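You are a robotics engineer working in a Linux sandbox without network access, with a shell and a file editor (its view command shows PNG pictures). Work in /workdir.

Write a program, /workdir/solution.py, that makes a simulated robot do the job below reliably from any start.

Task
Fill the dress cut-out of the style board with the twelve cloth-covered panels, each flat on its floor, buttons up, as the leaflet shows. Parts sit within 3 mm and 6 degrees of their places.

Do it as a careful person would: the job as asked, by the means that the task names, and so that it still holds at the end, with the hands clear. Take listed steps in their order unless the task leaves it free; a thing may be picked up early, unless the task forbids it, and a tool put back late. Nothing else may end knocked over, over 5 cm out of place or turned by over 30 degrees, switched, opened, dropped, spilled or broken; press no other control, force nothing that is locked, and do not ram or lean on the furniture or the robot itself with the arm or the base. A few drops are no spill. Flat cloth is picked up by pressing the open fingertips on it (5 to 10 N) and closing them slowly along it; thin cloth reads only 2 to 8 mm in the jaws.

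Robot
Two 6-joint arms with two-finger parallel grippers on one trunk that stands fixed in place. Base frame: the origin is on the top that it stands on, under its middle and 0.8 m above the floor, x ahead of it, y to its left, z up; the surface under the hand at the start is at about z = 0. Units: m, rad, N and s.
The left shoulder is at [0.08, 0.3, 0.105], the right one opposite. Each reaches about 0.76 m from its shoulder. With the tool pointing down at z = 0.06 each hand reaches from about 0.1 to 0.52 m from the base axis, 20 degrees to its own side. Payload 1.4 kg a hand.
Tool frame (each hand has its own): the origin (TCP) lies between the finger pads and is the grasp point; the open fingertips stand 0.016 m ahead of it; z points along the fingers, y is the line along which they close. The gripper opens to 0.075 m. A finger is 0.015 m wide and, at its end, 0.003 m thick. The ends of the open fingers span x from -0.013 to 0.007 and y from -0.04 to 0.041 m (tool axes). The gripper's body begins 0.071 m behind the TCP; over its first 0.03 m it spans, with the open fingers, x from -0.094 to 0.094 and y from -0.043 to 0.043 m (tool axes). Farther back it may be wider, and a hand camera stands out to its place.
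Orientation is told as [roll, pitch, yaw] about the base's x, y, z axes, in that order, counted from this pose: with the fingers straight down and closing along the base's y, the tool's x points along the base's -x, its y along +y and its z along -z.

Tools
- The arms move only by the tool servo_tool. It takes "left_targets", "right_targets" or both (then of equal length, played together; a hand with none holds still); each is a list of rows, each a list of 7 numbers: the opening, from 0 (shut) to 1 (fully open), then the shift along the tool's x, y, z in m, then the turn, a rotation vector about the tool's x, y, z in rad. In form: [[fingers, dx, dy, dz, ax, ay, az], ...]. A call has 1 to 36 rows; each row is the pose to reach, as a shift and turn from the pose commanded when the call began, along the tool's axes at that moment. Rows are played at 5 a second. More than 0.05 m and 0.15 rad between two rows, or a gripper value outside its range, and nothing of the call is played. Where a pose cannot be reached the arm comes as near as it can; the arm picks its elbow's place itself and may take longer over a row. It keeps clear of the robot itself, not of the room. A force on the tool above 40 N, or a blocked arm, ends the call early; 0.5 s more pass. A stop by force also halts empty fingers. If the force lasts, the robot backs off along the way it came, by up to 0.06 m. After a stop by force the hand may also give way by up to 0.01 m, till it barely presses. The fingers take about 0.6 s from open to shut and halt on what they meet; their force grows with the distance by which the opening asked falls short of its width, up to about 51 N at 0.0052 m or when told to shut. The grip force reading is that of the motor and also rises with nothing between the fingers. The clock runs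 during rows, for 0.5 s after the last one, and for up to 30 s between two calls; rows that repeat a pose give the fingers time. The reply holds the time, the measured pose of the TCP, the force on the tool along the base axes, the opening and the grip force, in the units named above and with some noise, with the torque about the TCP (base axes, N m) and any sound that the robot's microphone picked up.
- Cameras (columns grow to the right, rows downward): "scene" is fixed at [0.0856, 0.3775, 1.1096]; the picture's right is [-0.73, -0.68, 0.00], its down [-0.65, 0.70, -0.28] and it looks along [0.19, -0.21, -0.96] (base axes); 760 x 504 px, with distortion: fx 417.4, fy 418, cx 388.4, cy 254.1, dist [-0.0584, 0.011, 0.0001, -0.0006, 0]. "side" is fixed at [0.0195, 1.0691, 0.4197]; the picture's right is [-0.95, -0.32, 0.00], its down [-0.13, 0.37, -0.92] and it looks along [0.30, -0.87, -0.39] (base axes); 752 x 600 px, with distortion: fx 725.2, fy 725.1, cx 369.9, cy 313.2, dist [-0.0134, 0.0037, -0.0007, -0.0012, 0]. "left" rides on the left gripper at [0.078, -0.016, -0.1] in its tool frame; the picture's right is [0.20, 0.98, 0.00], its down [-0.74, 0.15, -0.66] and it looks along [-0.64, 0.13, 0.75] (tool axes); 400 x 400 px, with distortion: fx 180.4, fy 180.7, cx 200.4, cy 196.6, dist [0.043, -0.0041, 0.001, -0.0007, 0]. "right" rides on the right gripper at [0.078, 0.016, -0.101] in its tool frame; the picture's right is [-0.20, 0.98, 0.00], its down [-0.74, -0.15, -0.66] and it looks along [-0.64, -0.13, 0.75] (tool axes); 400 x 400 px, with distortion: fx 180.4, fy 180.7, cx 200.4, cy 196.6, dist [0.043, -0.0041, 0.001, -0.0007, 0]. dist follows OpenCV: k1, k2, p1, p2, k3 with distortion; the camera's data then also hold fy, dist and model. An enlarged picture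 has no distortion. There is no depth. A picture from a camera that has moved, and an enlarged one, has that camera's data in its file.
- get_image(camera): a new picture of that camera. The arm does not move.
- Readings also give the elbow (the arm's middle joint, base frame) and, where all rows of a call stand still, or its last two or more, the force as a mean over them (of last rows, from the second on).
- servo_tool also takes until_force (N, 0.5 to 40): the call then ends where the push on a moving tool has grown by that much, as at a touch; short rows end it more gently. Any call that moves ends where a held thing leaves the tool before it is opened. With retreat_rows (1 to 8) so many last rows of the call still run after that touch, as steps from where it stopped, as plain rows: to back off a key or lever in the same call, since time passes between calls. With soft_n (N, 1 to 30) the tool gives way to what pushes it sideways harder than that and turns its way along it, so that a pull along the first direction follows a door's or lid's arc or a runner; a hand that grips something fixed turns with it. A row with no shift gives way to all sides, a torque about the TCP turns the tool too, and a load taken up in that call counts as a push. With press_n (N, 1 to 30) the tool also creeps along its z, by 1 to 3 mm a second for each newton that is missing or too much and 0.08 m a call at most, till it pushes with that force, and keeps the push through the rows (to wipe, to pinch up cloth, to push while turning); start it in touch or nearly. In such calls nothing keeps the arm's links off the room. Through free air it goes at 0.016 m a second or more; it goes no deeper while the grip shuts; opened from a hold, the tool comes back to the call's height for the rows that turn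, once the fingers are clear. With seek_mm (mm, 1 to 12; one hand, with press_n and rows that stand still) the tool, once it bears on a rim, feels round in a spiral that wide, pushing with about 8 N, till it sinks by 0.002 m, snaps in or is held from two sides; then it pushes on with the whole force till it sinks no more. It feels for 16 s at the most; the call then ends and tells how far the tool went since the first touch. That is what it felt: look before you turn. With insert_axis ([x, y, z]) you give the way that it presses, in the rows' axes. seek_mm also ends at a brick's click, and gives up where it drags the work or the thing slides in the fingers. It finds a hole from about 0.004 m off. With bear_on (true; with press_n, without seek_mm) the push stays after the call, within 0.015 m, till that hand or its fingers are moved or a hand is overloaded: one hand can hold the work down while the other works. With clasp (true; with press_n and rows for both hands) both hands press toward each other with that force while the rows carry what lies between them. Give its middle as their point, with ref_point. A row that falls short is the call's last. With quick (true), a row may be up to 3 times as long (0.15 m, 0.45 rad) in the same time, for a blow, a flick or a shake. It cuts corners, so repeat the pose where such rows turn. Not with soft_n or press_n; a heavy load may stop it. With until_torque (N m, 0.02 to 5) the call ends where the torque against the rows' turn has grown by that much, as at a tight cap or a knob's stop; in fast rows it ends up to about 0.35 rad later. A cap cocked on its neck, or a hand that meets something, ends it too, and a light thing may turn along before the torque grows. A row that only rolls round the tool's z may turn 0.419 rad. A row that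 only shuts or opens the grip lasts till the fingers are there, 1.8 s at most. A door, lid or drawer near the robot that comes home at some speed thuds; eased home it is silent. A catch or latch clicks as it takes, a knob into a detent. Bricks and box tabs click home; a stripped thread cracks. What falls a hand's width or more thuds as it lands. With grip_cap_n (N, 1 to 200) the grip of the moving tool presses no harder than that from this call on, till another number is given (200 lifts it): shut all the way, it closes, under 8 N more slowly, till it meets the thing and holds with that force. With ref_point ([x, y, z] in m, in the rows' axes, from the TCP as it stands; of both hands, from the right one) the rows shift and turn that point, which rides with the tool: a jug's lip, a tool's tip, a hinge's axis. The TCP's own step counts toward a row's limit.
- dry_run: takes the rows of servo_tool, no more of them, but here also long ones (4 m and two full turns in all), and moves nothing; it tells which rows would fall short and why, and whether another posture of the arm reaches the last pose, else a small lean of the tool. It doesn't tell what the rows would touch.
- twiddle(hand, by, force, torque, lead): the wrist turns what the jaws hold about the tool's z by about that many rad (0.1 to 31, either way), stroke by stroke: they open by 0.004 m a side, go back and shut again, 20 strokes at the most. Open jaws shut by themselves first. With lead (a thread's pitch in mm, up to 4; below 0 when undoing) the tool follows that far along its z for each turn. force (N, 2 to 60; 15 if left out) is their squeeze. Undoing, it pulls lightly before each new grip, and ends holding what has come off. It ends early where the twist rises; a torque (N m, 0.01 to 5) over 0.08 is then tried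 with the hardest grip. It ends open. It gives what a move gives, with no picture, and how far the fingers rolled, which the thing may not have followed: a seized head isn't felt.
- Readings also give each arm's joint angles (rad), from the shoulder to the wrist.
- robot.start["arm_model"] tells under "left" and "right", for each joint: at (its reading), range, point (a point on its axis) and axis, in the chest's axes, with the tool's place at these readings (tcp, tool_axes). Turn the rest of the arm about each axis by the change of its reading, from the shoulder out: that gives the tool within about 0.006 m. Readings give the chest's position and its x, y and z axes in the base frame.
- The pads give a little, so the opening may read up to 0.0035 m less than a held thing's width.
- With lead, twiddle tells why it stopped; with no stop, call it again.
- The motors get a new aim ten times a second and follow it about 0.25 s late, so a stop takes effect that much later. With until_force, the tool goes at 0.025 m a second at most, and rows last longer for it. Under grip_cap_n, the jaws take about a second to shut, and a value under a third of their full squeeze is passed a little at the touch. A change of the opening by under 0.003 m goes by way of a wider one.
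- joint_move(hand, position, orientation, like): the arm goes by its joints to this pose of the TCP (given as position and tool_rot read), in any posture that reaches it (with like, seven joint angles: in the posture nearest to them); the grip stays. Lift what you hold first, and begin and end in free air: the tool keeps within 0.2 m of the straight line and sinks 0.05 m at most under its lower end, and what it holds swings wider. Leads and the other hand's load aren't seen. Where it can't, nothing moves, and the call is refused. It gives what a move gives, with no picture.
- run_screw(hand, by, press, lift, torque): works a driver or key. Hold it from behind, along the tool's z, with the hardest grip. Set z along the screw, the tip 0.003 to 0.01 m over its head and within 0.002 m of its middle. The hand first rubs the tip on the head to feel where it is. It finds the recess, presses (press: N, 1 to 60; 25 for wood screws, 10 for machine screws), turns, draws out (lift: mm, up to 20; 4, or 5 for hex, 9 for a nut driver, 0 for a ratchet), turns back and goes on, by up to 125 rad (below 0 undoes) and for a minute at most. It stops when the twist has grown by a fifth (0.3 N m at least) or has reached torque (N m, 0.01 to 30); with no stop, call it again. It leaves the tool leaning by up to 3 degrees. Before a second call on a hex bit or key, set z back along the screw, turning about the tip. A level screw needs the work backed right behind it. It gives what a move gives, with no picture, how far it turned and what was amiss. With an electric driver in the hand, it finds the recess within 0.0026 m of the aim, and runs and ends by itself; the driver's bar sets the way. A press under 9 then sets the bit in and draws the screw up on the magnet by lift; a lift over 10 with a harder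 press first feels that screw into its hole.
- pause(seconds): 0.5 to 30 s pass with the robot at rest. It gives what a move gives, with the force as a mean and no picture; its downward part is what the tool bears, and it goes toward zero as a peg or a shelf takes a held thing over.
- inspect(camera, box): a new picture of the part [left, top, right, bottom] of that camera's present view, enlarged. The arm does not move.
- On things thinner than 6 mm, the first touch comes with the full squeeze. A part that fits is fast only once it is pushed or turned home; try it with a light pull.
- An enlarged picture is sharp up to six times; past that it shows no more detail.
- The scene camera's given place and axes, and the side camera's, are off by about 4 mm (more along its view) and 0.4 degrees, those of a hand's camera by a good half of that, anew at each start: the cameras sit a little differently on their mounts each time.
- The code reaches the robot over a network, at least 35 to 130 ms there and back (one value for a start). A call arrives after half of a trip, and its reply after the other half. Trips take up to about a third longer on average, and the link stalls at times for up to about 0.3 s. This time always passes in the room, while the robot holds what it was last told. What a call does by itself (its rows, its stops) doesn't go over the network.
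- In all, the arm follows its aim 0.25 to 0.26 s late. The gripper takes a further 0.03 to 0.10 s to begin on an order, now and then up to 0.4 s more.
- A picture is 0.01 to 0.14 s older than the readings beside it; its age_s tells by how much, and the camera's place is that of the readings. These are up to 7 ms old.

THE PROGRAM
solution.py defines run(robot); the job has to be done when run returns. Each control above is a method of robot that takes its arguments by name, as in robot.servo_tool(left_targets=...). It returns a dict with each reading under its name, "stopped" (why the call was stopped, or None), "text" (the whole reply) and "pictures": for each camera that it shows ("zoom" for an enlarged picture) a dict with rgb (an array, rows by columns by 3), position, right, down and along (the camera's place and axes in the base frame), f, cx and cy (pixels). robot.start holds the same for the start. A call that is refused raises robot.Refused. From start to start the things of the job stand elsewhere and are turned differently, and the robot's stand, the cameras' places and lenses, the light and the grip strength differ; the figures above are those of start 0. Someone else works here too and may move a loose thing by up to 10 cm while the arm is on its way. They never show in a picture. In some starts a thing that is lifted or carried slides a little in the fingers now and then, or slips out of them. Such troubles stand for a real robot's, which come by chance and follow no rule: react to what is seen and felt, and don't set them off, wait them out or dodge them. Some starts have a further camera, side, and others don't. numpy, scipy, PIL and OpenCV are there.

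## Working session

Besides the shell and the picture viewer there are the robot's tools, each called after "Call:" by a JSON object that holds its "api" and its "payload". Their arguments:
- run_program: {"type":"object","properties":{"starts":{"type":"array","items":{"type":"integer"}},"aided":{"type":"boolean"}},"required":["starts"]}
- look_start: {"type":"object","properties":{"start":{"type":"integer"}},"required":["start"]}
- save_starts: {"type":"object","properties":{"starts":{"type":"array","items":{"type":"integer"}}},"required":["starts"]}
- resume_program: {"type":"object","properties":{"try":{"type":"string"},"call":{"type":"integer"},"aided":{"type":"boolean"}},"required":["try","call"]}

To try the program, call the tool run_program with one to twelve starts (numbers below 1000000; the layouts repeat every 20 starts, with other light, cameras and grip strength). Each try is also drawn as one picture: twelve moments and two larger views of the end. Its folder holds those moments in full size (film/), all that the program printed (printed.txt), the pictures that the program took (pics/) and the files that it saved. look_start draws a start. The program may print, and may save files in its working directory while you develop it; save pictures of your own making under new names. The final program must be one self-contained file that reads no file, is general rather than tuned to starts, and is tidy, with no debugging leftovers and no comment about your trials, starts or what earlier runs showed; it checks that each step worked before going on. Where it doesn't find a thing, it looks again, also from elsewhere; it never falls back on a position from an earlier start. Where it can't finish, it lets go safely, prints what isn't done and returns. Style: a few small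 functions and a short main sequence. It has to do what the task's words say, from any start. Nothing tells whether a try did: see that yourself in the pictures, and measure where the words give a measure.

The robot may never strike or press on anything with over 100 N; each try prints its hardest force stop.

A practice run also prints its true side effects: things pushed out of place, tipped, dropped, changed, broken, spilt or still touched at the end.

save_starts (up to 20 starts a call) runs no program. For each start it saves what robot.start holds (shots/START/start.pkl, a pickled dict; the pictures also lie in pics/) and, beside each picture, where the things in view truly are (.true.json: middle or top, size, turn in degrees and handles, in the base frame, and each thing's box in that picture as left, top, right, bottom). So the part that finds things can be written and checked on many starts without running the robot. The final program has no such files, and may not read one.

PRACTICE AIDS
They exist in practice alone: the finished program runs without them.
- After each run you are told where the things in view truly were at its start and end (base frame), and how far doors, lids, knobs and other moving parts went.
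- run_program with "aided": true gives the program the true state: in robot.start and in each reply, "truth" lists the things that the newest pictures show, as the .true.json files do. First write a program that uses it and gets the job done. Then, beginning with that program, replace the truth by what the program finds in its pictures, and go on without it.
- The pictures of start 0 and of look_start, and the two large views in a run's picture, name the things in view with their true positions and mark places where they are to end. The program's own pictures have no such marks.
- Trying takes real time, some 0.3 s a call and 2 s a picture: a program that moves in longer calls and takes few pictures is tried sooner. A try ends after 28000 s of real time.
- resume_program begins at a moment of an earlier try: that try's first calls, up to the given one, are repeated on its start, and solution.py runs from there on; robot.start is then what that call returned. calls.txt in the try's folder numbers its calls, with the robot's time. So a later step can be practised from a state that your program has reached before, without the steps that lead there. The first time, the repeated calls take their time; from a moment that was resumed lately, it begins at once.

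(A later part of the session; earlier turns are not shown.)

Call:
{"api": "run_program", "payload": {"starts": [149,157,151,142,150,155,156,154,141,144,147,159]}}

```text
start 149: the program ran to its end; ended at 809 s after 338 calls; force stops 0; side effects: none; picture: runs/017_start149/film.png
truly, at the start (base frame, m): dress style board middle [0.382, 0.21, 0.011], turned -90.0 degrees; pink bodice panel middle [0.558, -0.219, 0.015], turned -61.0 degrees; yellow bodice panel middle [0.333, 0.599, 0.015], turned -57.0 degrees; green sleeve panel middle [0.381, -0.07, 0.024], turned -110.0 degrees; blue sleeve panel middle [0.383, 0.497, 0.024], turned -115.0 degrees; purple waistband panel middle [0.668, 0.553, 0.015], turned -79.0 degrees; orange peplum panel middle [0.424, -0.186, 0.015], turned -82.0 degrees; teal peplum panel middle [0.264, 0.417, 0.024], turned 146.0 degrees; blue gore panel middle [0.27, -0.081, 0.024], turned -100.0 degrees; red gore panel middle [0.474, 0.016, 0.024], turned 136.0 degrees; green gore panel middle [0.489, 0.406, 0.024], turned -85.0 degrees; yellow flounce panel middle [0.474, 0.498, 0.024], turned -5.0 degrees; pink flounce panel middle [0.269, 0.007, 0.024], turned 174.0 degrees; yellow tailor chalk middle [0.376, -0.312, 0.004], turned -70.0 degrees; pattern weight middle [0.38, -0.43, 0.02], turned -90.0 degrees; first panel board middle [0.382, 0.457, 0.007], turned -90.0 degrees
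truly, at the end (base frame, m): dress style board middle [0.382, 0.21, 0.011], turned -90.0 degrees; pink bodice panel middle [0.473, 0.236, 0.029], turned -90.0 degrees; yellow bodice panel middle [0.473, 0.185, 0.029], turned -90.0 degrees; green sleeve panel middle [0.483, 0.285, 0.029], turned -90.0 degrees; blue sleeve panel middle [0.483, 0.137, 0.029], turned -90.0 degrees; purple waistband panel middle [0.417, 0.21, 0.029], turned -90.0 degrees; orange peplum panel middle [0.383, 0.244, 0.029], turned -90.0 degrees; teal peplum panel middle [0.384, 0.176, 0.029], turned -90.0 degrees; blue gore panel middle [0.327, 0.247, 0.029], turned -90.0 degrees; red gore panel middle [0.327, 0.209, 0.029], turned -89.0 degrees; green gore panel middle [0.328, 0.171, 0.029], turned -90.0 degrees; yellow flounce panel middle [0.268, 0.257, 0.029], turned -90.0 degrees; pink flounce panel middle [0.267, 0.161, 0.029], turned -90.0 degrees; green tape measure middle [0.256, -0.36, 0.002], its own corners [[0.217, -0.297, 0.0], [0.271, -0.268, 0.0], [0.253, -0.273, 0.0], [0.199, -0.303, 0.0]], 97% lying open; pattern weight middle [0.4, -0.515, 0.02], turned -90.0 degrees; pattern weight middle [0.38, -0.43, 0.02], turned -90.0 degrees
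All twelve panels sit in the cut-out.

start 157: the program ran to its end; ended at 780 s after 339 calls; force stops 0; side effects: none; picture: runs/017_start157/film.png
truly, at the start (base frame, m): dress style board middle [0.382, 0.16, 0.011], turned -90.0 degrees; pink bodice panel middle [0.496, -0.241, 0.015], turned -100.0 degrees; yellow bodice panel middle [0.281, 0.409, 0.024], turned 48.0 degrees; green sleeve panel middle [0.379, -0.125, 0.024], turned -55.0 degrees; blue sleeve panel middle [0.684, 0.463, 0.015], turned 48.0 degrees; purple waistband panel middle [0.39, 0.357, 0.024], turned -10.0 degrees; orange peplum panel middle [0.501, -0.1, 0.024], turned -76.0 degrees; teal peplum panel middle [0.291, 0.561, 0.015], turned -8.0 degrees; blue gore panel middle [0.28, -0.132, 0.024], turned -100.0 degrees; red gore panel middle [0.389, -0.026, 0.024], turned -106.0 degrees; green gore panel middle [0.489, 0.356, 0.024], turned -85.0 degrees; yellow flounce panel middle [0.474, 0.448, 0.024], turned -5.0 degrees; pink flounce panel middle [0.278, -0.044, 0.024], turned 174.0 degrees; yellow tailor chalk middle [0.376, -0.362, 0.004], turned -70.0 degrees; first panel board middle [0.382, 0.407, 0.007], turned -90.0 degrees; pattern weight middle [0.38, -0.48, 0.02], turned -90.0 degrees
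truly, at the end (base frame, m): dress style board middle [0.382, 0.16, 0.011], turned -90.0 degrees; pink bodice panel middle [0.474, 0.186, 0.029], turned -90.0 degrees; yellow bodice panel middle [0.474, 0.135, 0.029], turned -90.0 degrees; green sleeve panel middle [0.484, 0.234, 0.029], turned -90.0 degrees; blue sleeve panel middle [0.484, 0.085, 0.029], turned -90.0 degrees; purple waistband panel middle [0.417, 0.16, 0.029], turned -90.0 degrees; orange peplum panel middle [0.382, 0.193, 0.029], turned -90.0 degrees; teal peplum panel middle [0.383, 0.126, 0.029], turned -90.0 degrees; blue gore panel middle [0.328, 0.197, 0.029], turned -90.0 degrees; red gore panel middle [0.328, 0.16, 0.029], turned -90.0 degrees; green gore panel middle [0.328, 0.122, 0.029], turned -90.0 degrees; yellow flounce panel middle [0.269, 0.208, 0.029], turned -90.0 degrees; pink flounce panel middle [0.269, 0.113, 0.029], turned -90.0 degrees; green tape measure middle [0.256, -0.41, 0.002], its own corners [[0.217, -0.347, 0.0], [0.271, -0.318, 0.0], [0.253, -0.323, 0.0], [0.199, -0.353, 0.0]], 97% lying open; pattern weight middle [0.38, -0.48, 0.02], turned -90.0 degrees; pattern weight middle [0.4, -0.565, 0.02], turned -90.0 degrees
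All twelve panels sit in the cut-out.

start 151: the program ran to its end; ended at 826 s after 337 calls; force stops 0; side effects: none; picture: runs/017_start151/film.png
truly, at the start (base frame, m): dress style board middle [0.382, 0.16, 0.011], turned -90.0 degrees; pink bodice panel middle [0.506, -0.117, 0.024], turned 10.0 degrees; yellow bodice panel middle [0.29, 0.36, 0.024], turned -98.0 degrees; green sleeve panel middle [0.379, -0.125, 0.024], turned -55.0 degrees; blue sleeve panel middle [0.661, 0.467, 0.015], turned 149.0 degrees; purple waistband panel middle [0.18, 0.34, 0.015], turned -14.0 degrees; orange peplum panel middle [0.509, -0.24, 0.015], turned 136.0 degrees; teal peplum panel middle [0.276, 0.446, 0.024], turned -165.0 degrees; blue gore panel middle [0.28, -0.132, 0.024], turned -100.0 degrees; red gore panel middle [0.375, -0.04, 0.024], turned -78.0 degrees; green gore panel middle [0.49, 0.356, 0.024], turned -85.0 degrees; yellow flounce panel middle [0.474, 0.448, 0.024], turned -5.0 degrees; pink flounce panel middle [0.278, -0.044, 0.024], turned 174.0 degrees; yellow tailor chalk middle [0.376, -0.362, 0.004], turned -70.0 degrees; first panel board middle [0.382, 0.407, 0.007], turned -90.0 degrees; pattern weight middle [0.38, -0.48, 0.02], turned -90.0 degrees
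truly, at the end (base frame, m): dress style board middle [0.382, 0.16, 0.011], turned -90.0 degrees; pink bodice panel middle [0.474, 0.186, 0.029], turned -90.0 degrees; yellow bodice panel middle [0.474, 0.134, 0.029], turned -90.0 degrees; green sleeve panel middle [0.484, 0.235, 0.029], turned -90.0 degrees; blue sleeve panel middle [0.484, 0.086, 0.029], turned -90.0 degrees; purple waistband panel middle [0.418, 0.161, 0.029], turned -90.0 degrees; orange peplum panel middle [0.383, 0.193, 0.029], turned -90.0 degrees; teal peplum panel middle [0.383, 0.126, 0.029], turned -91.0 degrees; blue gore panel middle [0.328, 0.198, 0.029], turned -89.0 degrees; red gore panel middle [0.328, 0.16, 0.029], turned -90.0 degrees; green gore panel middle [0.327, 0.122, 0.029], turned -90.0 degrees; yellow flounce panel middle [0.268, 0.208, 0.029], turned -90.0 degrees; pink flounce panel middle [0.269, 0.112, 0.029], turned -90.0 degrees; green tape measure middle [0.256, -0.41, 0.002], its own corners [[0.217, -0.347, 0.0], [0.271, -0.318, 0.0], [0.253, -0.323, 0.0], [0.199, -0.353, 0.0]], 97% lying open; pattern weight middle [0.38, -0.48, 0.02], turned -90.0 degrees; pattern weight middle [0.4, -0.565, 0.02], turned -90.0 degrees
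All twelve panels sit in the cut-out.

start 142: the program ran to its end; ended at 855 s after 350 calls; force stops 0; side effects: none; picture: runs/017_start142/film.png
truly, at the start (base frame, m): dress style board middle [0.382, 0.11, 0.011], turned -90.0 degrees; pink bodice panel middle [0.476, -0.092, 0.024], turned -84.0 degrees; yellow bodice panel middle [0.29, 0.31, 0.024], turned -98.0 degrees; green sleeve panel middle [0.379, -0.175, 0.024], turned -55.0 degrees; blue sleeve panel middle [0.333, 0.484, 0.015], turned -124.0 degrees; purple waistband panel middle [0.674, 0.417, 0.015], turned 37.0 degrees; orange peplum panel middle [0.44, -0.31, 0.015], turned 137.0 degrees; teal peplum panel middle [0.276, 0.396, 0.024], turned -165.0 degrees; blue gore panel middle [0.28, -0.182, 0.024], turned -100.0 degrees; red gore panel middle [0.375, -0.09, 0.024], turned -78.0 degrees; green gore panel middle [0.489, 0.306, 0.024], turned -85.0 degrees; yellow flounce panel middle [0.474, 0.398, 0.024], turned -5.0 degrees; pink flounce panel middle [0.278, -0.094, 0.024], turned 174.0 degrees; first panel board middle [0.382, 0.357, 0.007], turned -90.0 degrees; yellow tailor chalk middle [0.376, -0.412, 0.004], turned -70.0 degrees; second panel board middle [0.382, -0.137, 0.007], turned -90.0 degrees
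truly, at the end (base frame, m): dress style board middle [0.382, 0.11, 0.011], turned -90.0 degrees; pink bodice panel middle [0.474, 0.136, 0.029], turned -90.0 degrees; yellow bodice panel middle [0.474, 0.085, 0.029], turned -90.0 degrees; green sleeve panel middle [0.484, 0.185, 0.029], turned -90.0 degrees; blue sleeve panel middle [0.484, 0.035, 0.029], turned -89.0 degrees; purple waistband panel middle [0.416, 0.109, 0.029], turned -90.0 degrees; orange peplum panel middle [0.383, 0.144, 0.029], turned -90.0 degrees; teal peplum panel middle [0.383, 0.076, 0.029], turned -90.0 degrees; blue gore panel middle [0.327, 0.148, 0.029], turned -90.0 degrees; red gore panel middle [0.327, 0.11, 0.029], turned -90.0 degrees; green gore panel middle [0.328, 0.073, 0.029], turned -90.0 degrees; yellow flounce panel middle [0.268, 0.158, 0.029], turned -90.0 degrees; pink flounce panel middle [0.269, 0.063, 0.029], turned -90.0 degrees; green tape measure middle [0.256, -0.46, 0.002], its own corners [[0.217, -0.397, 0.0], [0.271, -0.368, 0.0], [0.253, -0.373, 0.0], [0.199, -0.403, 0.0]], 97% lying open; pattern weight middle [0.38, -0.53, 0.02], turned -90.0 degrees; yellow tailor chalk middle [0.376, -0.412, 0.004], turned -70.0 degrees
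purple waistband: it doesn't show between the fingers
All twelve panels sit in the cut-out.

start 150: the program ran to its end; ended at 838 s after 361 calls; force stops 0; side effects: none; picture: runs/017_start150/film.png
truly, at the start (base frame, m): dress style board middle [0.382, 0.26, 0.011], turned -90.0 degrees; pink bodice panel middle [0.381, -0.046, 0.024], turned -96.0 degrees; yellow bodice panel middle [0.222, 0.644, 0.015], turned -44.0 degrees; green sleeve panel middle [0.546, -0.2, 0.015], turned 176.0 degrees; blue sleeve panel middle [0.421, 0.496, 0.024], turned 66.0 degrees; purple waistband panel middle [0.183, 0.538, 0.015], turned 13.0 degrees; orange peplum panel middle [0.639, -0.063, 0.015], turned 168.0 degrees; teal peplum panel middle [0.509, 0.496, 0.024], turned 83.0 degrees; blue gore panel middle [0.274, -0.05, 0.024], turned 117.0 degrees; red gore panel middle [0.186, -0.042, 0.015], turned 7.0 degrees; green gore panel middle [0.352, 0.642, 0.015], turned -86.0 degrees; yellow flounce panel middle [0.495, 0.643, 0.015], turned 179.0 degrees; pink flounce panel middle [0.278, 0.056, 0.024], turned 174.0 degrees; yellow tailor chalk middle [0.376, -0.262, 0.004], turned -70.0 degrees; pattern weight middle [0.38, -0.38, 0.02], turned -90.0 degrees; green tape measure middle [0.256, -0.31, 0.002], its own corners [[0.217, -0.247, 0.0], [0.271, -0.218, 0.0], [0.253, -0.223, 0.0], [0.199, -0.253, 0.0]], 97% lying open
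truly, at the end (base frame, m): dress style board middle [0.382, 0.26, 0.011], turned -90.0 degrees; pink bodice panel middle [0.474, 0.286, 0.029], turned -90.0 degrees; yellow bodice panel middle [0.473, 0.235, 0.029], turned -90.0 degrees; green sleeve panel middle [0.482, 0.336, 0.029], turned -90.0 degrees; blue sleeve panel middle [0.482, 0.184, 0.029], turned -90.0 degrees; purple waistband panel middle [0.416, 0.26, 0.029], turned -90.0 degrees; orange peplum panel middle [0.383, 0.293, 0.029], turned -90.0 degrees; teal peplum panel middle [0.382, 0.227, 0.029], turned -90.0 degrees; blue gore panel middle [0.327, 0.298, 0.029], turned -90.0 degrees; red gore panel middle [0.328, 0.261, 0.029], turned -90.0 degrees; green gore panel middle [0.328, 0.223, 0.029], turned -90.0 degrees; yellow flounce panel middle [0.269, 0.308, 0.029], turned -90.0 degrees; pink flounce panel middle [0.269, 0.213, 0.029], turned -90.0 degrees; pattern weight middle [0.4, -0.465, 0.02], turned -90.0 degrees; pattern weight middle [0.38, -0.38, 0.02], turned -90.0 degrees; green tape measure middle [0.256, -0.31, 0.002], its own corners [[0.217, -0.247, 0.0], [0.271, -0.218, 0.0], [0.253, -0.223, 0.0], [0.199, -0.253, 0.0]], 97% lying open
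pink bodice: the right arm stopped: stopped in row 22 (right hand): the arm was blocked (forearm on something outside); the commanded pose is now the measured one
pink bodice: the right arm stopped: stopped in row 8 (right hand): the arm was blocked (forearm on something outside); the commanded pose is now the measured one
green sleeve: the right arm stopped: stopped in row 9 (right hand): the arm was blocked (forearm on something outside); the commanded pose is now the measured one
green sleeve: the right arm stopped: stopped in row 4 (right hand): the arm was blocked (forearm on something outside); the commanded pose is now the measured one
orange peplum: the right arm stopped: stopped in row 9 (right hand): the arm was blocked (forearm on something outside); the commanded pose is now the measured one
All twelve panels sit in the cut-out.

start 155: the program ran to its end; ended at 743 s after 319 calls; force stops 0; side effects: none; picture: runs/017_start155/film.png
truly, at the start (base frame, m): dress style board middle [0.332, 0.21, 0.011], turned -90.0 degrees; pink bodice panel middle [0.426, 0.008, 0.024], turned -84.0 degrees; yellow bodice panel middle [0.414, 0.582, 0.015], turned 88.0 degrees; green sleeve panel middle [0.329, -0.075, 0.024], turned -55.0 degrees; blue sleeve panel middle [0.333, 0.497, 0.024], turned -115.0 degrees; purple waistband panel middle [0.26, 0.411, 0.024], turned -29.0 degrees; orange peplum panel middle [0.43, -0.078, 0.024], turned -10.0 degrees; teal peplum panel middle [0.127, 0.424, 0.015], turned -166.0 degrees; blue gore panel middle [0.23, -0.082, 0.024], turned -100.0 degrees; red gore panel middle [0.495, -0.224, 0.015], turned 94.0 degrees; green gore panel middle [0.439, 0.406, 0.024], turned -85.0 degrees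; yellow flounce panel middle [0.424, 0.498, 0.024], turned -5.0 degrees; pink flounce panel middle [0.228, 0.006, 0.024], turned 174.0 degrees; yellow tailor chalk middle [0.326, -0.312, 0.004], turned -70.0 degrees; first panel board middle [0.332, 0.457, 0.007], turned -90.0 degrees; pattern weight middle [0.33, -0.43, 0.02], turned -90.0 degrees
truly, at the end (base frame, m): dress style board middle [0.332, 0.21, 0.011], turned -90.0 degrees; pink bodice panel middle [0.424, 0.236, 0.029], turned -90.0 degrees; yellow bodice panel middle [0.424, 0.185, 0.029], turned -90.0 degrees; green sleeve panel middle [0.433, 0.285, 0.029], turned -90.0 degrees; blue sleeve panel middle [0.433, 0.136, 0.029], turned -90.0 degrees; purple waistband panel middle [0.367, 0.209, 0.029], turned -90.0 degrees; orange peplum panel middle [0.333, 0.245, 0.029], turned -89.0 degrees; teal peplum panel middle [0.333, 0.176, 0.029], turned -90.0 degrees; blue gore panel middle [0.276, 0.248, 0.029], turned -90.0 degrees; red gore panel middle [0.277, 0.21, 0.029], turned -90.0 degrees; green gore panel middle [0.278, 0.171, 0.029], turned -90.0 degrees; yellow flounce panel middle [0.218, 0.257, 0.029], turned -90.0 degrees; pink flounce panel middle [0.218, 0.162, 0.029], turned -90.0 degrees; pattern weight middle [0.35, -0.515, 0.02], turned -90.0 degrees; pattern weight middle [0.33, -0.43, 0.02], turned -90.0 degrees; green tape measure middle [0.206, -0.36, 0.002], its own corners [[0.167, -0.297, 0.0], [0.221, -0.268, 0.0], [0.203, -0.273, 0.0], [0.149, -0.303, 0.0]], 97% lying open
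All twelve panels sit in the cut-out.

start 156: the program ran to its end; ended at 788 s after 322 calls; force stops 0; side effects: none; picture: runs/017_start156/film.png
truly, at the start (base frame, m): dress style board middle [0.332, 0.21, 0.011], turned -90.0 degrees; pink bodice panel middle [0.439, -0.04, 0.024], turned 101.0 degrees; yellow bodice panel middle [0.24, 0.41, 0.024], turned -98.0 degrees; green sleeve panel middle [0.245, -0.082, 0.024], turned -47.0 degrees; blue sleeve panel middle [0.137, 0.439, 0.015], turned -174.0 degrees; purple waistband panel middle [0.34, 0.407, 0.024], turned -10.0 degrees; orange peplum panel middle [0.361, -0.214, 0.015], turned 109.0 degrees; teal peplum panel middle [0.212, 0.602, 0.015], turned -151.0 degrees; blue gore panel middle [0.13, -0.039, 0.015], turned 4.0 degrees; red gore panel middle [0.325, 0.01, 0.024], turned -78.0 degrees; green gore panel middle [0.312, 0.598, 0.015], turned 76.0 degrees; yellow flounce panel middle [0.45, 0.42, 0.024], turned 74.0 degrees; pink flounce panel middle [0.228, 0.006, 0.024], turned 174.0 degrees; yellow tailor chalk middle [0.326, -0.312, 0.004], turned -70.0 degrees; pattern weight middle [0.33, -0.43, 0.02], turned -90.0 degrees; first panel board middle [0.332, 0.457, 0.007], turned -90.0 degrees
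truly, at the end (base frame, m): dress style board middle [0.332, 0.21, 0.011], turned -90.0 degrees; pink bodice panel middle [0.424, 0.236, 0.029], turned -90.0 degrees; yellow bodice panel middle [0.423, 0.185, 0.029], turned -90.0 degrees; green sleeve panel middle [0.433, 0.285, 0.029], turned -90.0 degrees; blue sleeve panel middle [0.433, 0.136, 0.029], turned -89.0 degrees; purple waistband panel middle [0.366, 0.21, 0.029], turned -90.0 degrees; orange peplum panel middle [0.332, 0.244, 0.029], turned -90.0 degrees; teal peplum panel middle [0.332, 0.177, 0.029], turned -90.0 degrees; blue gore panel middle [0.276, 0.249, 0.029], turned -90.0 degrees; red gore panel middle [0.277, 0.21, 0.029], turned -90.0 degrees; green gore panel middle [0.277, 0.172, 0.029], turned -90.0 degrees; yellow flounce panel middle [0.217, 0.259, 0.029], turned -90.0 degrees; pink flounce panel middle [0.218, 0.163, 0.029], turned -90.0 degrees; pattern weight middle [0.35, -0.515, 0.02], turned -90.0 degrees; pattern weight middle [0.33, -0.43, 0.02], turned -90.0 degrees; green tape measure middle [0.206, -0.36, 0.002], its own corners [[0.167, -0.297, 0.0], [0.221, -0.268, 0.0], [0.203, -0.273, 0.0], [0.149, -0.303, 0.0]], 97% lying open
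All twelve panels sit in the cut-out.

start 154: the program ran to its end; ended at 813 s after 362 calls; force stops 0; side effects: none; picture: runs/017_start154/film.png
truly, at the start (base frame, m): dress style board middle [0.382, 0.21, 0.011], turned -90.0 degrees; pink bodice panel middle [0.404, 0.02, 0.024], turned 97.0 degrees; yellow bodice panel middle [0.335, 0.374, 0.024], turned 95.0 degrees; green sleeve panel middle [0.379, -0.075, 0.024], turned -55.0 degrees; blue sleeve panel middle [0.347, 0.475, 0.024], turned -28.0 degrees; purple waistband panel middle [0.379, 0.592, 0.015], turned -46.0 degrees; orange peplum panel middle [0.48, -0.078, 0.024], turned -10.0 degrees; teal peplum panel middle [0.201, 0.586, 0.015], turned 69.0 degrees; blue gore panel middle [0.28, -0.082, 0.024], turned -100.0 degrees; red gore panel middle [0.488, -0.23, 0.015], turned 114.0 degrees; green gore panel middle [0.439, 0.393, 0.024], turned 42.0 degrees; yellow flounce panel middle [0.474, 0.478, 0.024], turned -5.0 degrees; pink flounce panel middle [0.278, 0.006, 0.024], turned 174.0 degrees; yellow tailor chalk middle [0.376, -0.312, 0.004], turned -70.0 degrees; pattern weight middle [0.38, -0.43, 0.02], turned -90.0 degrees; first panel board middle [0.382, 0.437, 0.007], turned -90.0 degrees
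truly, at the end (base frame, m): dress style board middle [0.382, 0.21, 0.011], turned -90.0 degrees; pink bodice panel middle [0.474, 0.236, 0.029], turned -90.0 degrees; yellow bodice panel middle [0.474, 0.184, 0.029], turned -90.0 degrees; green sleeve panel middle [0.483, 0.285, 0.029], turned -90.0 degrees; blue sleeve panel middle [0.483, 0.135, 0.029], turned -90.0 degrees; purple waistband panel middle [0.417, 0.21, 0.029], turned -90.0 degrees; orange peplum panel middle [0.383, 0.243, 0.029], turned -90.0 degrees; teal peplum panel middle [0.382, 0.175, 0.029], turned -91.0 degrees; blue gore panel middle [0.327, 0.248, 0.029], turned -90.0 degrees; red gore panel middle [0.328, 0.209, 0.029], turned -90.0 degrees; green gore panel middle [0.327, 0.172, 0.029], turned -90.0 degrees; yellow flounce panel middle [0.269, 0.258, 0.029], turned -90.0 degrees; pink flounce panel middle [0.269, 0.163, 0.029], turned -90.0 degrees; green tape measure middle [0.256, -0.36, 0.002], its own corners [[0.217, -0.297, 0.0], [0.271, -0.268, 0.0], [0.253, -0.273, 0.0], [0.199, -0.303, 0.0]], 97% lying open; pattern weight middle [0.4, -0.515, 0.02], turned -90.0 degrees; pattern weight middle [0.38, -0.43, 0.02], turned -90.0 degrees
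blue gore: it doesn't show between the fingers
blue gore: it isn't where it was
blue gore: it hasn't stayed at its place
All twelve panels sit in the cut-out.

start 141: the program ran to its end; ended at 766 s after 336 calls; force stops 0; side effects: none; picture: runs/017_start141/film.png
truly, at the start (base frame, m): dress style board middle [0.332, 0.16, 0.011], turned -90.0 degrees; pink bodice panel middle [0.426, -0.042, 0.024], turned -84.0 degrees; yellow bodice panel middle [0.24, 0.36, 0.024], turned -98.0 degrees; green sleeve panel middle [0.329, -0.125, 0.024], turned -55.0 degrees; blue sleeve panel middle [0.333, 0.447, 0.024], turned -115.0 degrees; purple waistband panel middle [0.328, 0.356, 0.024], turned -96.0 degrees; orange peplum panel middle [0.43, -0.128, 0.024], turned -10.0 degrees; teal peplum panel middle [0.34, 0.54, 0.015], turned 79.0 degrees; blue gore panel middle [0.23, -0.132, 0.024], turned -100.0 degrees; red gore panel middle [0.134, -0.144, 0.015], turned 6.0 degrees; green gore panel middle [0.439, 0.356, 0.024], turned -85.0 degrees; yellow flounce panel middle [0.424, 0.448, 0.024], turned -5.0 degrees; pink flounce panel middle [0.228, -0.044, 0.024], turned 174.0 degrees; yellow tailor chalk middle [0.326, -0.362, 0.004], turned -70.0 degrees; first panel board middle [0.332, 0.407, 0.007], turned -90.0 degrees; pattern weight middle [0.33, -0.48, 0.02], turned -90.0 degrees
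truly, at the end (base frame, m): dress style board middle [0.332, 0.16, 0.011], turned -90.0 degrees; pink bodice panel middle [0.424, 0.187, 0.029], turned -90.0 degrees; yellow bodice panel middle [0.424, 0.134, 0.029], turned -90.0 degrees; green sleeve panel middle [0.433, 0.235, 0.029], turned -90.0 degrees; blue sleeve panel middle [0.434, 0.085, 0.029], turned -90.0 degrees; purple waistband panel middle [0.367, 0.159, 0.029], turned -90.0 degrees; orange peplum panel middle [0.333, 0.193, 0.029], turned -89.0 degrees; teal peplum panel middle [0.333, 0.126, 0.029], turned -90.0 degrees; blue gore panel middle [0.278, 0.199, 0.029], turned -90.0 degrees; red gore panel middle [0.277, 0.162, 0.029], turned -90.0 degrees; green gore panel middle [0.278, 0.121, 0.029], turned -90.0 degrees; yellow flounce panel middle [0.218, 0.208, 0.029], turned -90.0 degrees; pink flounce panel middle [0.219, 0.113, 0.029], turned -90.0 degrees; green tape measure middle [0.206, -0.41, 0.002], its own corners [[0.167, -0.347, 0.0], [0.221, -0.318, 0.0], [0.203, -0.323, 0.0], [0.149, -0.353, 0.0]], 97% lying open; pattern weight middle [0.33, -0.48, 0.02], turned -90.0 degrees; pattern weight middle [0.35, -0.565, 0.02], turned -90.0 degrees
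orange peplum: it hasn't stayed at its place
All twelve panels sit in the cut-out.

start 144: the program ran to its end; ended at 778 s after 323 calls; force stops 0; side effects: none; picture: runs/017_start144/film.png
truly, at the start (base frame, m): dress style board middle [0.332, 0.11, 0.011], turned -90.0 degrees; pink bodice panel middle [0.426, -0.092, 0.024], turned -84.0 degrees; yellow bodice panel middle [0.24, 0.31, 0.024], turned -98.0 degrees; green sleeve panel middle [0.288, -0.191, 0.024], turned -27.0 degrees; blue sleeve panel middle [0.333, 0.397, 0.024], turned -115.0 degrees; purple waistband panel middle [0.34, 0.307, 0.024], turned -10.0 degrees; orange peplum panel middle [0.43, -0.178, 0.024], turned -10.0 degrees; teal peplum panel middle [0.246, 0.422, 0.024], turned 3.0 degrees; blue gore panel middle [0.5, -0.287, 0.015], turned -155.0 degrees; red gore panel middle [0.325, -0.09, 0.024], turned -78.0 degrees; green gore panel middle [0.455, 0.325, 0.024], turned -90.0 degrees; yellow flounce panel middle [0.424, 0.398, 0.024], turned -5.0 degrees; pink flounce panel middle [0.228, -0.094, 0.024], turned 174.0 degrees; first panel board middle [0.332, 0.357, 0.007], turned -90.0 degrees; yellow tailor chalk middle [0.326, -0.412, 0.004], turned -70.0 degrees; second panel board middle [0.332, -0.137, 0.007], turned -90.0 degrees
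truly, at the end (base frame, m): dress style board middle [0.332, 0.11, 0.011], turned -90.0 degrees; pink bodice panel middle [0.424, 0.136, 0.029], turned -90.0 degrees; yellow bodice panel middle [0.423, 0.085, 0.029], turned -90.0 degrees; green sleeve panel middle [0.433, 0.185, 0.029], turned -90.0 degrees; blue sleeve panel middle [0.434, 0.035, 0.029], turned -90.0 degrees; purple waistband panel middle [0.366, 0.111, 0.029], turned -90.0 degrees; orange peplum panel middle [0.332, 0.144, 0.029], turned -89.0 degrees; teal peplum panel middle [0.333, 0.076, 0.029], turned -90.0 degrees; blue gore panel middle [0.277, 0.149, 0.029], turned -90.0 degrees; red gore panel middle [0.278, 0.109, 0.029], turned -90.0 degrees; green gore panel middle [0.278, 0.071, 0.029], turned -90.0 degrees; yellow flounce panel middle [0.218, 0.158, 0.029], turned -90.0 degrees; pink flounce panel middle [0.218, 0.063, 0.029], turned -90.0 degrees; green tape measure middle [0.206, -0.46, 0.002], its own corners [[0.167, -0.397, 0.0], [0.221, -0.368, 0.0], [0.203, -0.373, 0.0], [0.149, -0.403, 0.0]], 97% lying open; pattern weight middle [0.33, -0.53, 0.02], turned -90.0 degrees; yellow tailor chalk middle [0.326, -0.412, 0.004], turned -70.0 degrees
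All twelve panels sit in the cut-out.

start 147: the program ran to its end; ended at 841 s after 378 calls; force stops 0; side effects: none; picture: runs/017_start147/film.png
truly, at the start (base frame, m): dress style board middle [0.382, 0.21, 0.011], turned -90.0 degrees; pink bodice panel middle [0.476, 0.008, 0.024], turned -84.0 degrees; yellow bodice panel middle [0.29, 0.41, 0.024], turned -98.0 degrees; green sleeve panel middle [0.379, -0.075, 0.024], turned -55.0 degrees; blue sleeve panel middle [0.493, 0.59, 0.015], turned 109.0 degrees; purple waistband panel middle [0.18, 0.511, 0.015], turned 170.0 degrees; orange peplum panel middle [0.598, -0.192, 0.015], turned -146.0 degrees; teal peplum panel middle [0.276, 0.496, 0.024], turned -165.0 degrees; blue gore panel middle [0.28, -0.082, 0.024], turned -100.0 degrees; red gore panel middle [0.494, -0.076, 0.024], turned -85.0 degrees; green gore panel middle [0.489, 0.406, 0.024], turned -85.0 degrees; yellow flounce panel middle [0.474, 0.498, 0.024], turned -5.0 degrees; pink flounce panel middle [0.278, 0.006, 0.024], turned 174.0 degrees; yellow tailor chalk middle [0.376, -0.312, 0.004], turned -70.0 degrees; first panel board middle [0.382, 0.457, 0.007], turned -90.0 degrees; pattern weight middle [0.38, -0.43, 0.02], turned -90.0 degrees
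truly, at the end (base frame, m): dress style board middle [0.382, 0.21, 0.011], turned -90.0 degrees; pink bodice panel middle [0.473, 0.236, 0.029], turned -90.0 degrees; yellow bodice panel middle [0.473, 0.185, 0.029], turned -90.0 degrees; green sleeve panel middle [0.484, 0.285, 0.029], turned -90.0 degrees; blue sleeve panel middle [0.484, 0.134, 0.029], turned -90.0 degrees; purple waistband panel middle [0.417, 0.21, 0.029], turned -90.0 degrees; orange peplum panel middle [0.382, 0.244, 0.029], turned -90.0 degrees; teal peplum panel middle [0.384, 0.177, 0.029], turned -90.0 degrees; blue gore panel middle [0.328, 0.249, 0.029], turned -90.0 degrees; red gore panel middle [0.327, 0.21, 0.029], turned -90.0 degrees; green gore panel middle [0.327, 0.171, 0.029], turned -90.0 degrees; yellow flounce panel middle [0.268, 0.259, 0.029], turned -90.0 degrees; pink flounce panel middle [0.269, 0.162, 0.029], turned -90.0 degrees; green tape measure middle [0.256, -0.36, 0.002], its own corners [[0.217, -0.297, 0.0], [0.271, -0.268, 0.0], [0.253, -0.273, 0.0], [0.199, -0.303, 0.0]], 97% lying open; pattern weight middle [0.4, -0.515, 0.02], turned -90.0 degrees; pattern weight middle [0.38, -0.43, 0.02], turned -90.0 degrees
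orange peplum: it hasn't stayed at its place
All twelve panels sit in the cut-out.

start 159: the program ran to its end; ended at 124 s after 67 calls; force stops 0; side effects: none; picture: runs/017_start159/film.png
truly, at the start (base frame, m): dress style board middle [0.382, 0.11, 0.011], turned -90.0 degrees; pink bodice panel middle [0.476, -0.092, 0.024], turned -84.0 degrees; yellow bodice panel middle [0.29, 0.31, 0.024], turned -98.0 degrees; green sleeve panel middle [0.443, -0.193, 0.024], turned -64.0 degrees; blue sleeve panel middle [0.383, 0.397, 0.024], turned -115.0 degrees; purple waistband panel middle [0.39, 0.307, 0.024], turned -10.0 degrees; orange peplum panel middle [0.603, -0.169, 0.015], turned -106.0 degrees; teal peplum panel middle [0.249, 0.408, 0.024], turned 90.0 degrees; blue gore panel middle [0.465, -0.334, 0.015], turned 93.0 degrees; red gore panel middle [0.375, -0.09, 0.024], turned -78.0 degrees; green gore panel middle [0.464, 0.498, 0.015], turned 64.0 degrees; yellow flounce panel middle [0.474, 0.398, 0.024], turned -5.0 degrees; pink flounce panel middle [0.278, -0.094, 0.024], turned 174.0 degrees; first panel board middle [0.382, 0.357, 0.007], turned -90.0 degrees; yellow tailor chalk middle [0.376, -0.412, 0.004], turned -70.0 degrees; second panel board middle [0.382, -0.137, 0.007], turned -90.0 degrees
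truly, at the end (base frame, m): dress style board middle [0.382, 0.11, 0.011], turned -90.0 degrees; pink bodice panel middle [0.476, -0.092, 0.024], turned -84.0 degrees; yellow bodice panel middle [0.29, 0.31, 0.024], turned -98.0 degrees; green sleeve panel middle [0.443, -0.193, 0.024], turned -64.0 degrees; blue sleeve panel middle [0.383, 0.397, 0.024], turned -115.0 degrees; purple waistband panel middle [0.39, 0.307, 0.024], turned -10.0 degrees; orange peplum panel middle [0.603, -0.169, 0.015], turned -106.0 degrees; teal peplum panel middle [0.249, 0.408, 0.024], turned 90.0 degrees; blue gore panel middle [0.465, -0.334, 0.015], turned 93.0 degrees; red gore panel middle [0.375, -0.09, 0.024], turned -78.0 degrees; green gore panel middle [0.464, 0.498, 0.015], turned 64.0 degrees; yellow flounce panel middle [0.474, 0.398, 0.024], turned -5.0 degrees; pink flounce panel middle [0.278, -0.094, 0.024], turned 174.0 degrees; second panel board middle [0.382, -0.137, 0.007], turned -90.0 degrees; first panel board middle [0.382, 0.357, 0.007], turned -90.0 degrees; style board leaflet middle [0.672, 0.11, 0.133], turned -90.0 degrees
pink bodice: the right arm doesn't reach there
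pink bodice: the right arm doesn't reach there
pink bodice: the right arm doesn't reach there
pink bodice: the right arm doesn't reach there
pink bodice: the right arm doesn't reach there
pink bodice: the right arm doesn't reach there
pink bodice: the right arm doesn't reach there
Not in place: pink bodice, yellow bodice, green sleeve, blue sleeve, purple waistband, orange peplum, teal peplum, blue gore, green gore, red gore, yellow flounce, pink flounce
```

```bash
cd /workdir; rm -rf dev/src_v3; cp -r src dev/src_v3; cut -c1-220 runs/017_start159/log.txt | head -70
```

```text
      call 36 [] ['t: 8.7'] [-1.2  4.7  1.6] dq [ 1.31 -2.94  5.8  -2.86 -2.01  0.6 ] q [ 1.85  0.16  1.67  1.31  0.   -0.  ]
      call 2 [] ['t: 9.7'] [ 3.7 -4.1 -2.3] dq [ 0.93  2.38 -3.97  1.59 -2.   -1.07] q [1.85 0.16 1.67 1.31 0.   0.  ]
      call 29 [] ['t: 16.1'] [-1.1  3.4 -3.3] dq [-0.33  0.02  0.43 -2.44  4.    1.67] q [-0.9   0.16  1.67  1.31 -0.    0.  ]
     rim 0.98 [ 1.48  0.64 -2.91  0.35 -0.09  0.07]
board scene False 0.98 [382.64 103.52  18.09   0.2   -0.35 -89.94]
   find pink bodice 0.93
loose pink bodice [ 476.25 -100.4    22.94    0.04   -0.23  -83.94] 0.21
   find yellow bodice 0.95
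loose yellow bodice [290.36 305.54  20.7    0.01  -0.43 -98.01] 0.38
   find green sleeve 0.95
loose green sleeve [ 445.8  -201.93   21.99   -0.09   -0.17  -63.74] 0.19
   find blue sleeve 0.99
loose blue sleeve [ 385.65  392.68   19.27    0.32   -0.42 -114.99] 0.44
   find purple waistband 0.99
loose purple waistband [395.27 300.41   7.95  -1.38  -2.07 -10.13] 2.48
   find orange peplum 0.98
loose orange peplum [ 600.57 -181.84   13.16   -0.36    0.01 -106.5 ] 0.31
   find teal peplum 0.99
loose teal peplum [253.21 394.54  20.71  -0.24   0.12  90.44] 0.24
   find blue gore 0.98
loose blue gore [ 467.36 -341.36   11.83   -0.39    0.19   92.8 ] 0.39
   find green gore 0.99
loose green gore [465.39 490.69  11.18  -0.11  -0.02  63.72] 0.11
   find red gore 0.97
loose red gore [375.41 -96.53  22.51   0.12  -0.15 -77.93] 0.18
   find yellow flounce 0.97
loose yellow flounce [481.97 388.48  24.56  -0.2    0.24  -4.97] 0.31
   find pink flounce 0.93
loose pink flounce [287.28 -99.38  22.9   -0.23   0.52 174.04] 0.38
      call 2 [] ['t: 60.1'] [-0.4  0.3 -1.2] dq [-1.31  0.23 -3.16 -0.08 -2.01 -2.31] q [-0.9   0.16  1.67  1.31  0.    0.  ]
      call 36 [] ['t: 68.0'] [-5.6 -4.6 -2.7] dq [ -0.66   6.31 -20.09   7.35 -14.69 -14.04] q [ 0.72  0.63  1.02  1.2   0.   -0.  ]
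      call 10 [] ['t: 70.6'] [-4.7 -6.7 -2.2] dq [  1.95   8.61 -11.73  -0.09   2.65  18.38] q [ 0.99  0.72  0.89  1.19 -0.   -0.  ]
     rim 0.08 [ 1.89 -1.97  7.22 -3.34 -1.77  1.83]
     rim 0.69 [-14.33  23.78 -10.9   -2.72  -6.25   2.1 ]
calib [ 15.67  11.78 -10.9   -2.72  -6.25   2.1 ]
error [  0.04  -0.47  -0.59  -5.42  -0.35   2.34 -26.64 -15.08  -1.68]
SETBACK pink bodice the right arm doesn't reach there
      call 2 [] ['t: 72.4'] [ 1.6 -5.4 -3.1] dq [ 1.94 -0.91  1.2   2.72  2.    1.94] q [ 1.85  0.16  1.67  1.31 -0.   -0.  ]
      call 5 [] ['t: 74.0'] [ 1.6 -4.3 -2. ] dq [-0.09  0.37 -0.43  0.06  0.   -0.09] q [ 1.85  0.16  1.67  1.31 -0.    0.  ]
      call 2 [] ['t: 75.5'] [ -5.2 -10.   -3.8] dq [ 0.82  1.28 -1.79  0.51  0.28  0.78] q [1.   0.72 0.88 1.19 0.   0.02]
      call 5 [] ['t: 77.1'] [-4.9 -8.7 -3.2] dq [ 0.12  0.53 -0.9   0.37  0.04  0.11] q [1.   0.73 0.87 1.19 0.   0.02]
      call 2 [] ['t: 78.5'] [-7.  -9.2 -4.8] dq [-0.67  3.17 -6.64  3.47 -0.23 -0.63] q [1.   0.73 0.87 1.19 0.   0.02]
      call 13 [] ['t: 81.8'] [-0.2  0.3  1.5] dq [ -2.22 -30.    53.59 -21.01  11.49  -1.27] q [ 0.96  0.97  0.44  1.5  -0.   -0.07]
     rim 0.46 [-1.65  3.97 -0.34 -1.71 -3.97 -0.08]
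calib [-1.65  3.97 -0.34 -1.71 -3.97 -0.08]
error [ -0.03  -0.37  -1.42  -6.76  -0.78   2.39 -33.84 -26.22  -6.83]
SETBACK pink bodice the right arm doesn't reach there
      call 2 [] ['t: 83.1'] [ 0.9 -2.8 -1.2] dq [ 0.04  0.28 -0.9  -0.38  0.    0.04] q [ 1.85  0.16  1.67  1.31 -0.    0.  ]
      call 5 [] ['t: 84.7'] [ 2.  -3.   0.1] dq [ 0. -0.  0.  0. -0.  0.] q [ 1.85  0.16  1.67  1.31 -0.    0.  ]
      call 2 [] ['t: 86.6'] [-3.1 -5.1 -2.1] dq [-0.67  7.19 -6.61 12.31  1.75 -0.86] q [ 0.96  0.94  0.49  1.48  0.01 -0.07]
      call 5 [] ['t: 88.2'] [-3.5 -4.8 -1.8] dq [ 0.   -1.12  3.   -1.88  0.   -0.  ] q [ 0.96  0.95  0.49  1.49  0.01 -0.07]
      call 2 [] ['t: 89.6'] [-4.6 -5.  -3.5] dq [ 0.6  -7.19 12.95 -7.77 -0.44 -1.33] q [ 0.96  0.95  0.49  1.49  0.01 -0.07]
SETBACK pink bodice the right arm doesn't reach there
      call 2 [] ['t: 90.8'] [ 0.8 -1.8  0.9] dq [-0.    0.92 -0.9   0.98 -0.   -0.  ] q [ 1.85  0.16  1.67  1.31 -0.    0.  ]
      call 5 [] ['t: 92.4'] [ 0.9 -1.9  0. ] dq [-0.  0.  0.  0.  0. -0.] q [ 1.85  0.16  1.67  1.31 -0.    0.  ]
      call 2 [] ['t: 93.6'] [3.9 5.7 0.8] dq [  0.92  22.8  -35.46  21.65   0.83   0.76] q [ 0.96  0.94  0.5   1.48  0.01 -0.07]
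      call 5 [] ['t: 95.2'] [3.9 5.3 1.7] dq [-0.33 -3.67  7.07 -4.35 -1.55 -2.27] q [ 0.96  0.96  0.47  1.5   0.01 -0.07]
      call 2 [] ['t: 96.4'] [3.7 5.4 0.8] dq [-0.54 -4.38  6.77 -4.37  0.16  1.46] q [ 0.96  0.96  0.47  1.5   0.01 -0.07]
SETBACK pink bodice the right arm doesn't reach there
      call 2 [] ['t: 97.5'] [ 0.3 -0.9 -0.1] dq [-0.09  0.37 -0.43  0.06  0.   -0.09] q [ 1.85  0.16  1.67  1.31 -0.    0.  ]
      call 5 [] ['t: 99.2'] [ 0.6 -1.5 -0.6] dq [ 0. -0.  0.  0. -0.  0.] q [ 1.85  0.16  1.67  1.31 -0.    0.  ]
      call 2 [] ['t: 100.6'] [-0.8 -2.  -2.5] dq [  0.31 -10.59  22.34 -10.69  -1.28  -1.67] q [ 0.96  0.96  0.48  1.49  0.01 -0.07]
      call 5 [] ['t: 102.2'] [-2.2 -1.1 -1.3] dq [-0.05  2.96 -6.5   3.54 -0.01 -0.05] q [ 0.96  0.95  0.5   1.48  0.01 -0.07]
      call 2 [] ['t: 103.6'] [-3.8 -4.3 -3.9] dq [-0.64 -3.44  1.62 -2.23  0.99  1.39] q [ 0.96  0.95  0.5   1.49  0.01 -0.07]
SETBACK pink bodice the right arm doesn't reach there
      call 2 [] ['t: 104.7'] [-0.3 -1.4  0.3] dq [0. 0. 0. 0. 0. 0.] q [ 1.85  0.16  1.67  1.31 -0.    0.  ]
      call 5 [] ['t: 106.3'] [ 0.6 -1.2 -0.1] dq [-0.31 -0.11  0.12 -0.02  0.   -0.31] q [ 1.85  0.16  1.67  1.31 -0.    0.  ]
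      call 2 [] ['t: 107.7'] [-3.8 -5.1 -3. ] dq [ 0.55 -5.64 10.39 -6.76 -0.45 -1.38] q [ 0.96  0.94  0.5   1.48  0.01 -0.07]
      call 5 [] ['t: 109.3'] [-3.3 -3.9 -1.9] dq [-0.17  0.76 -1.45  0.69 -0.04 -0.17] q [ 0.96  0.94  0.51  1.48  0.01 -0.07]
      call 2 [] ['t: 110.8'] [-3.  -5.7 -1.7] dq [ 0.51 -2.28  4.33 -2.05  0.11  0.5 ] q [ 0.96  0.94  0.51  1.48  0.01 -0.07]
```

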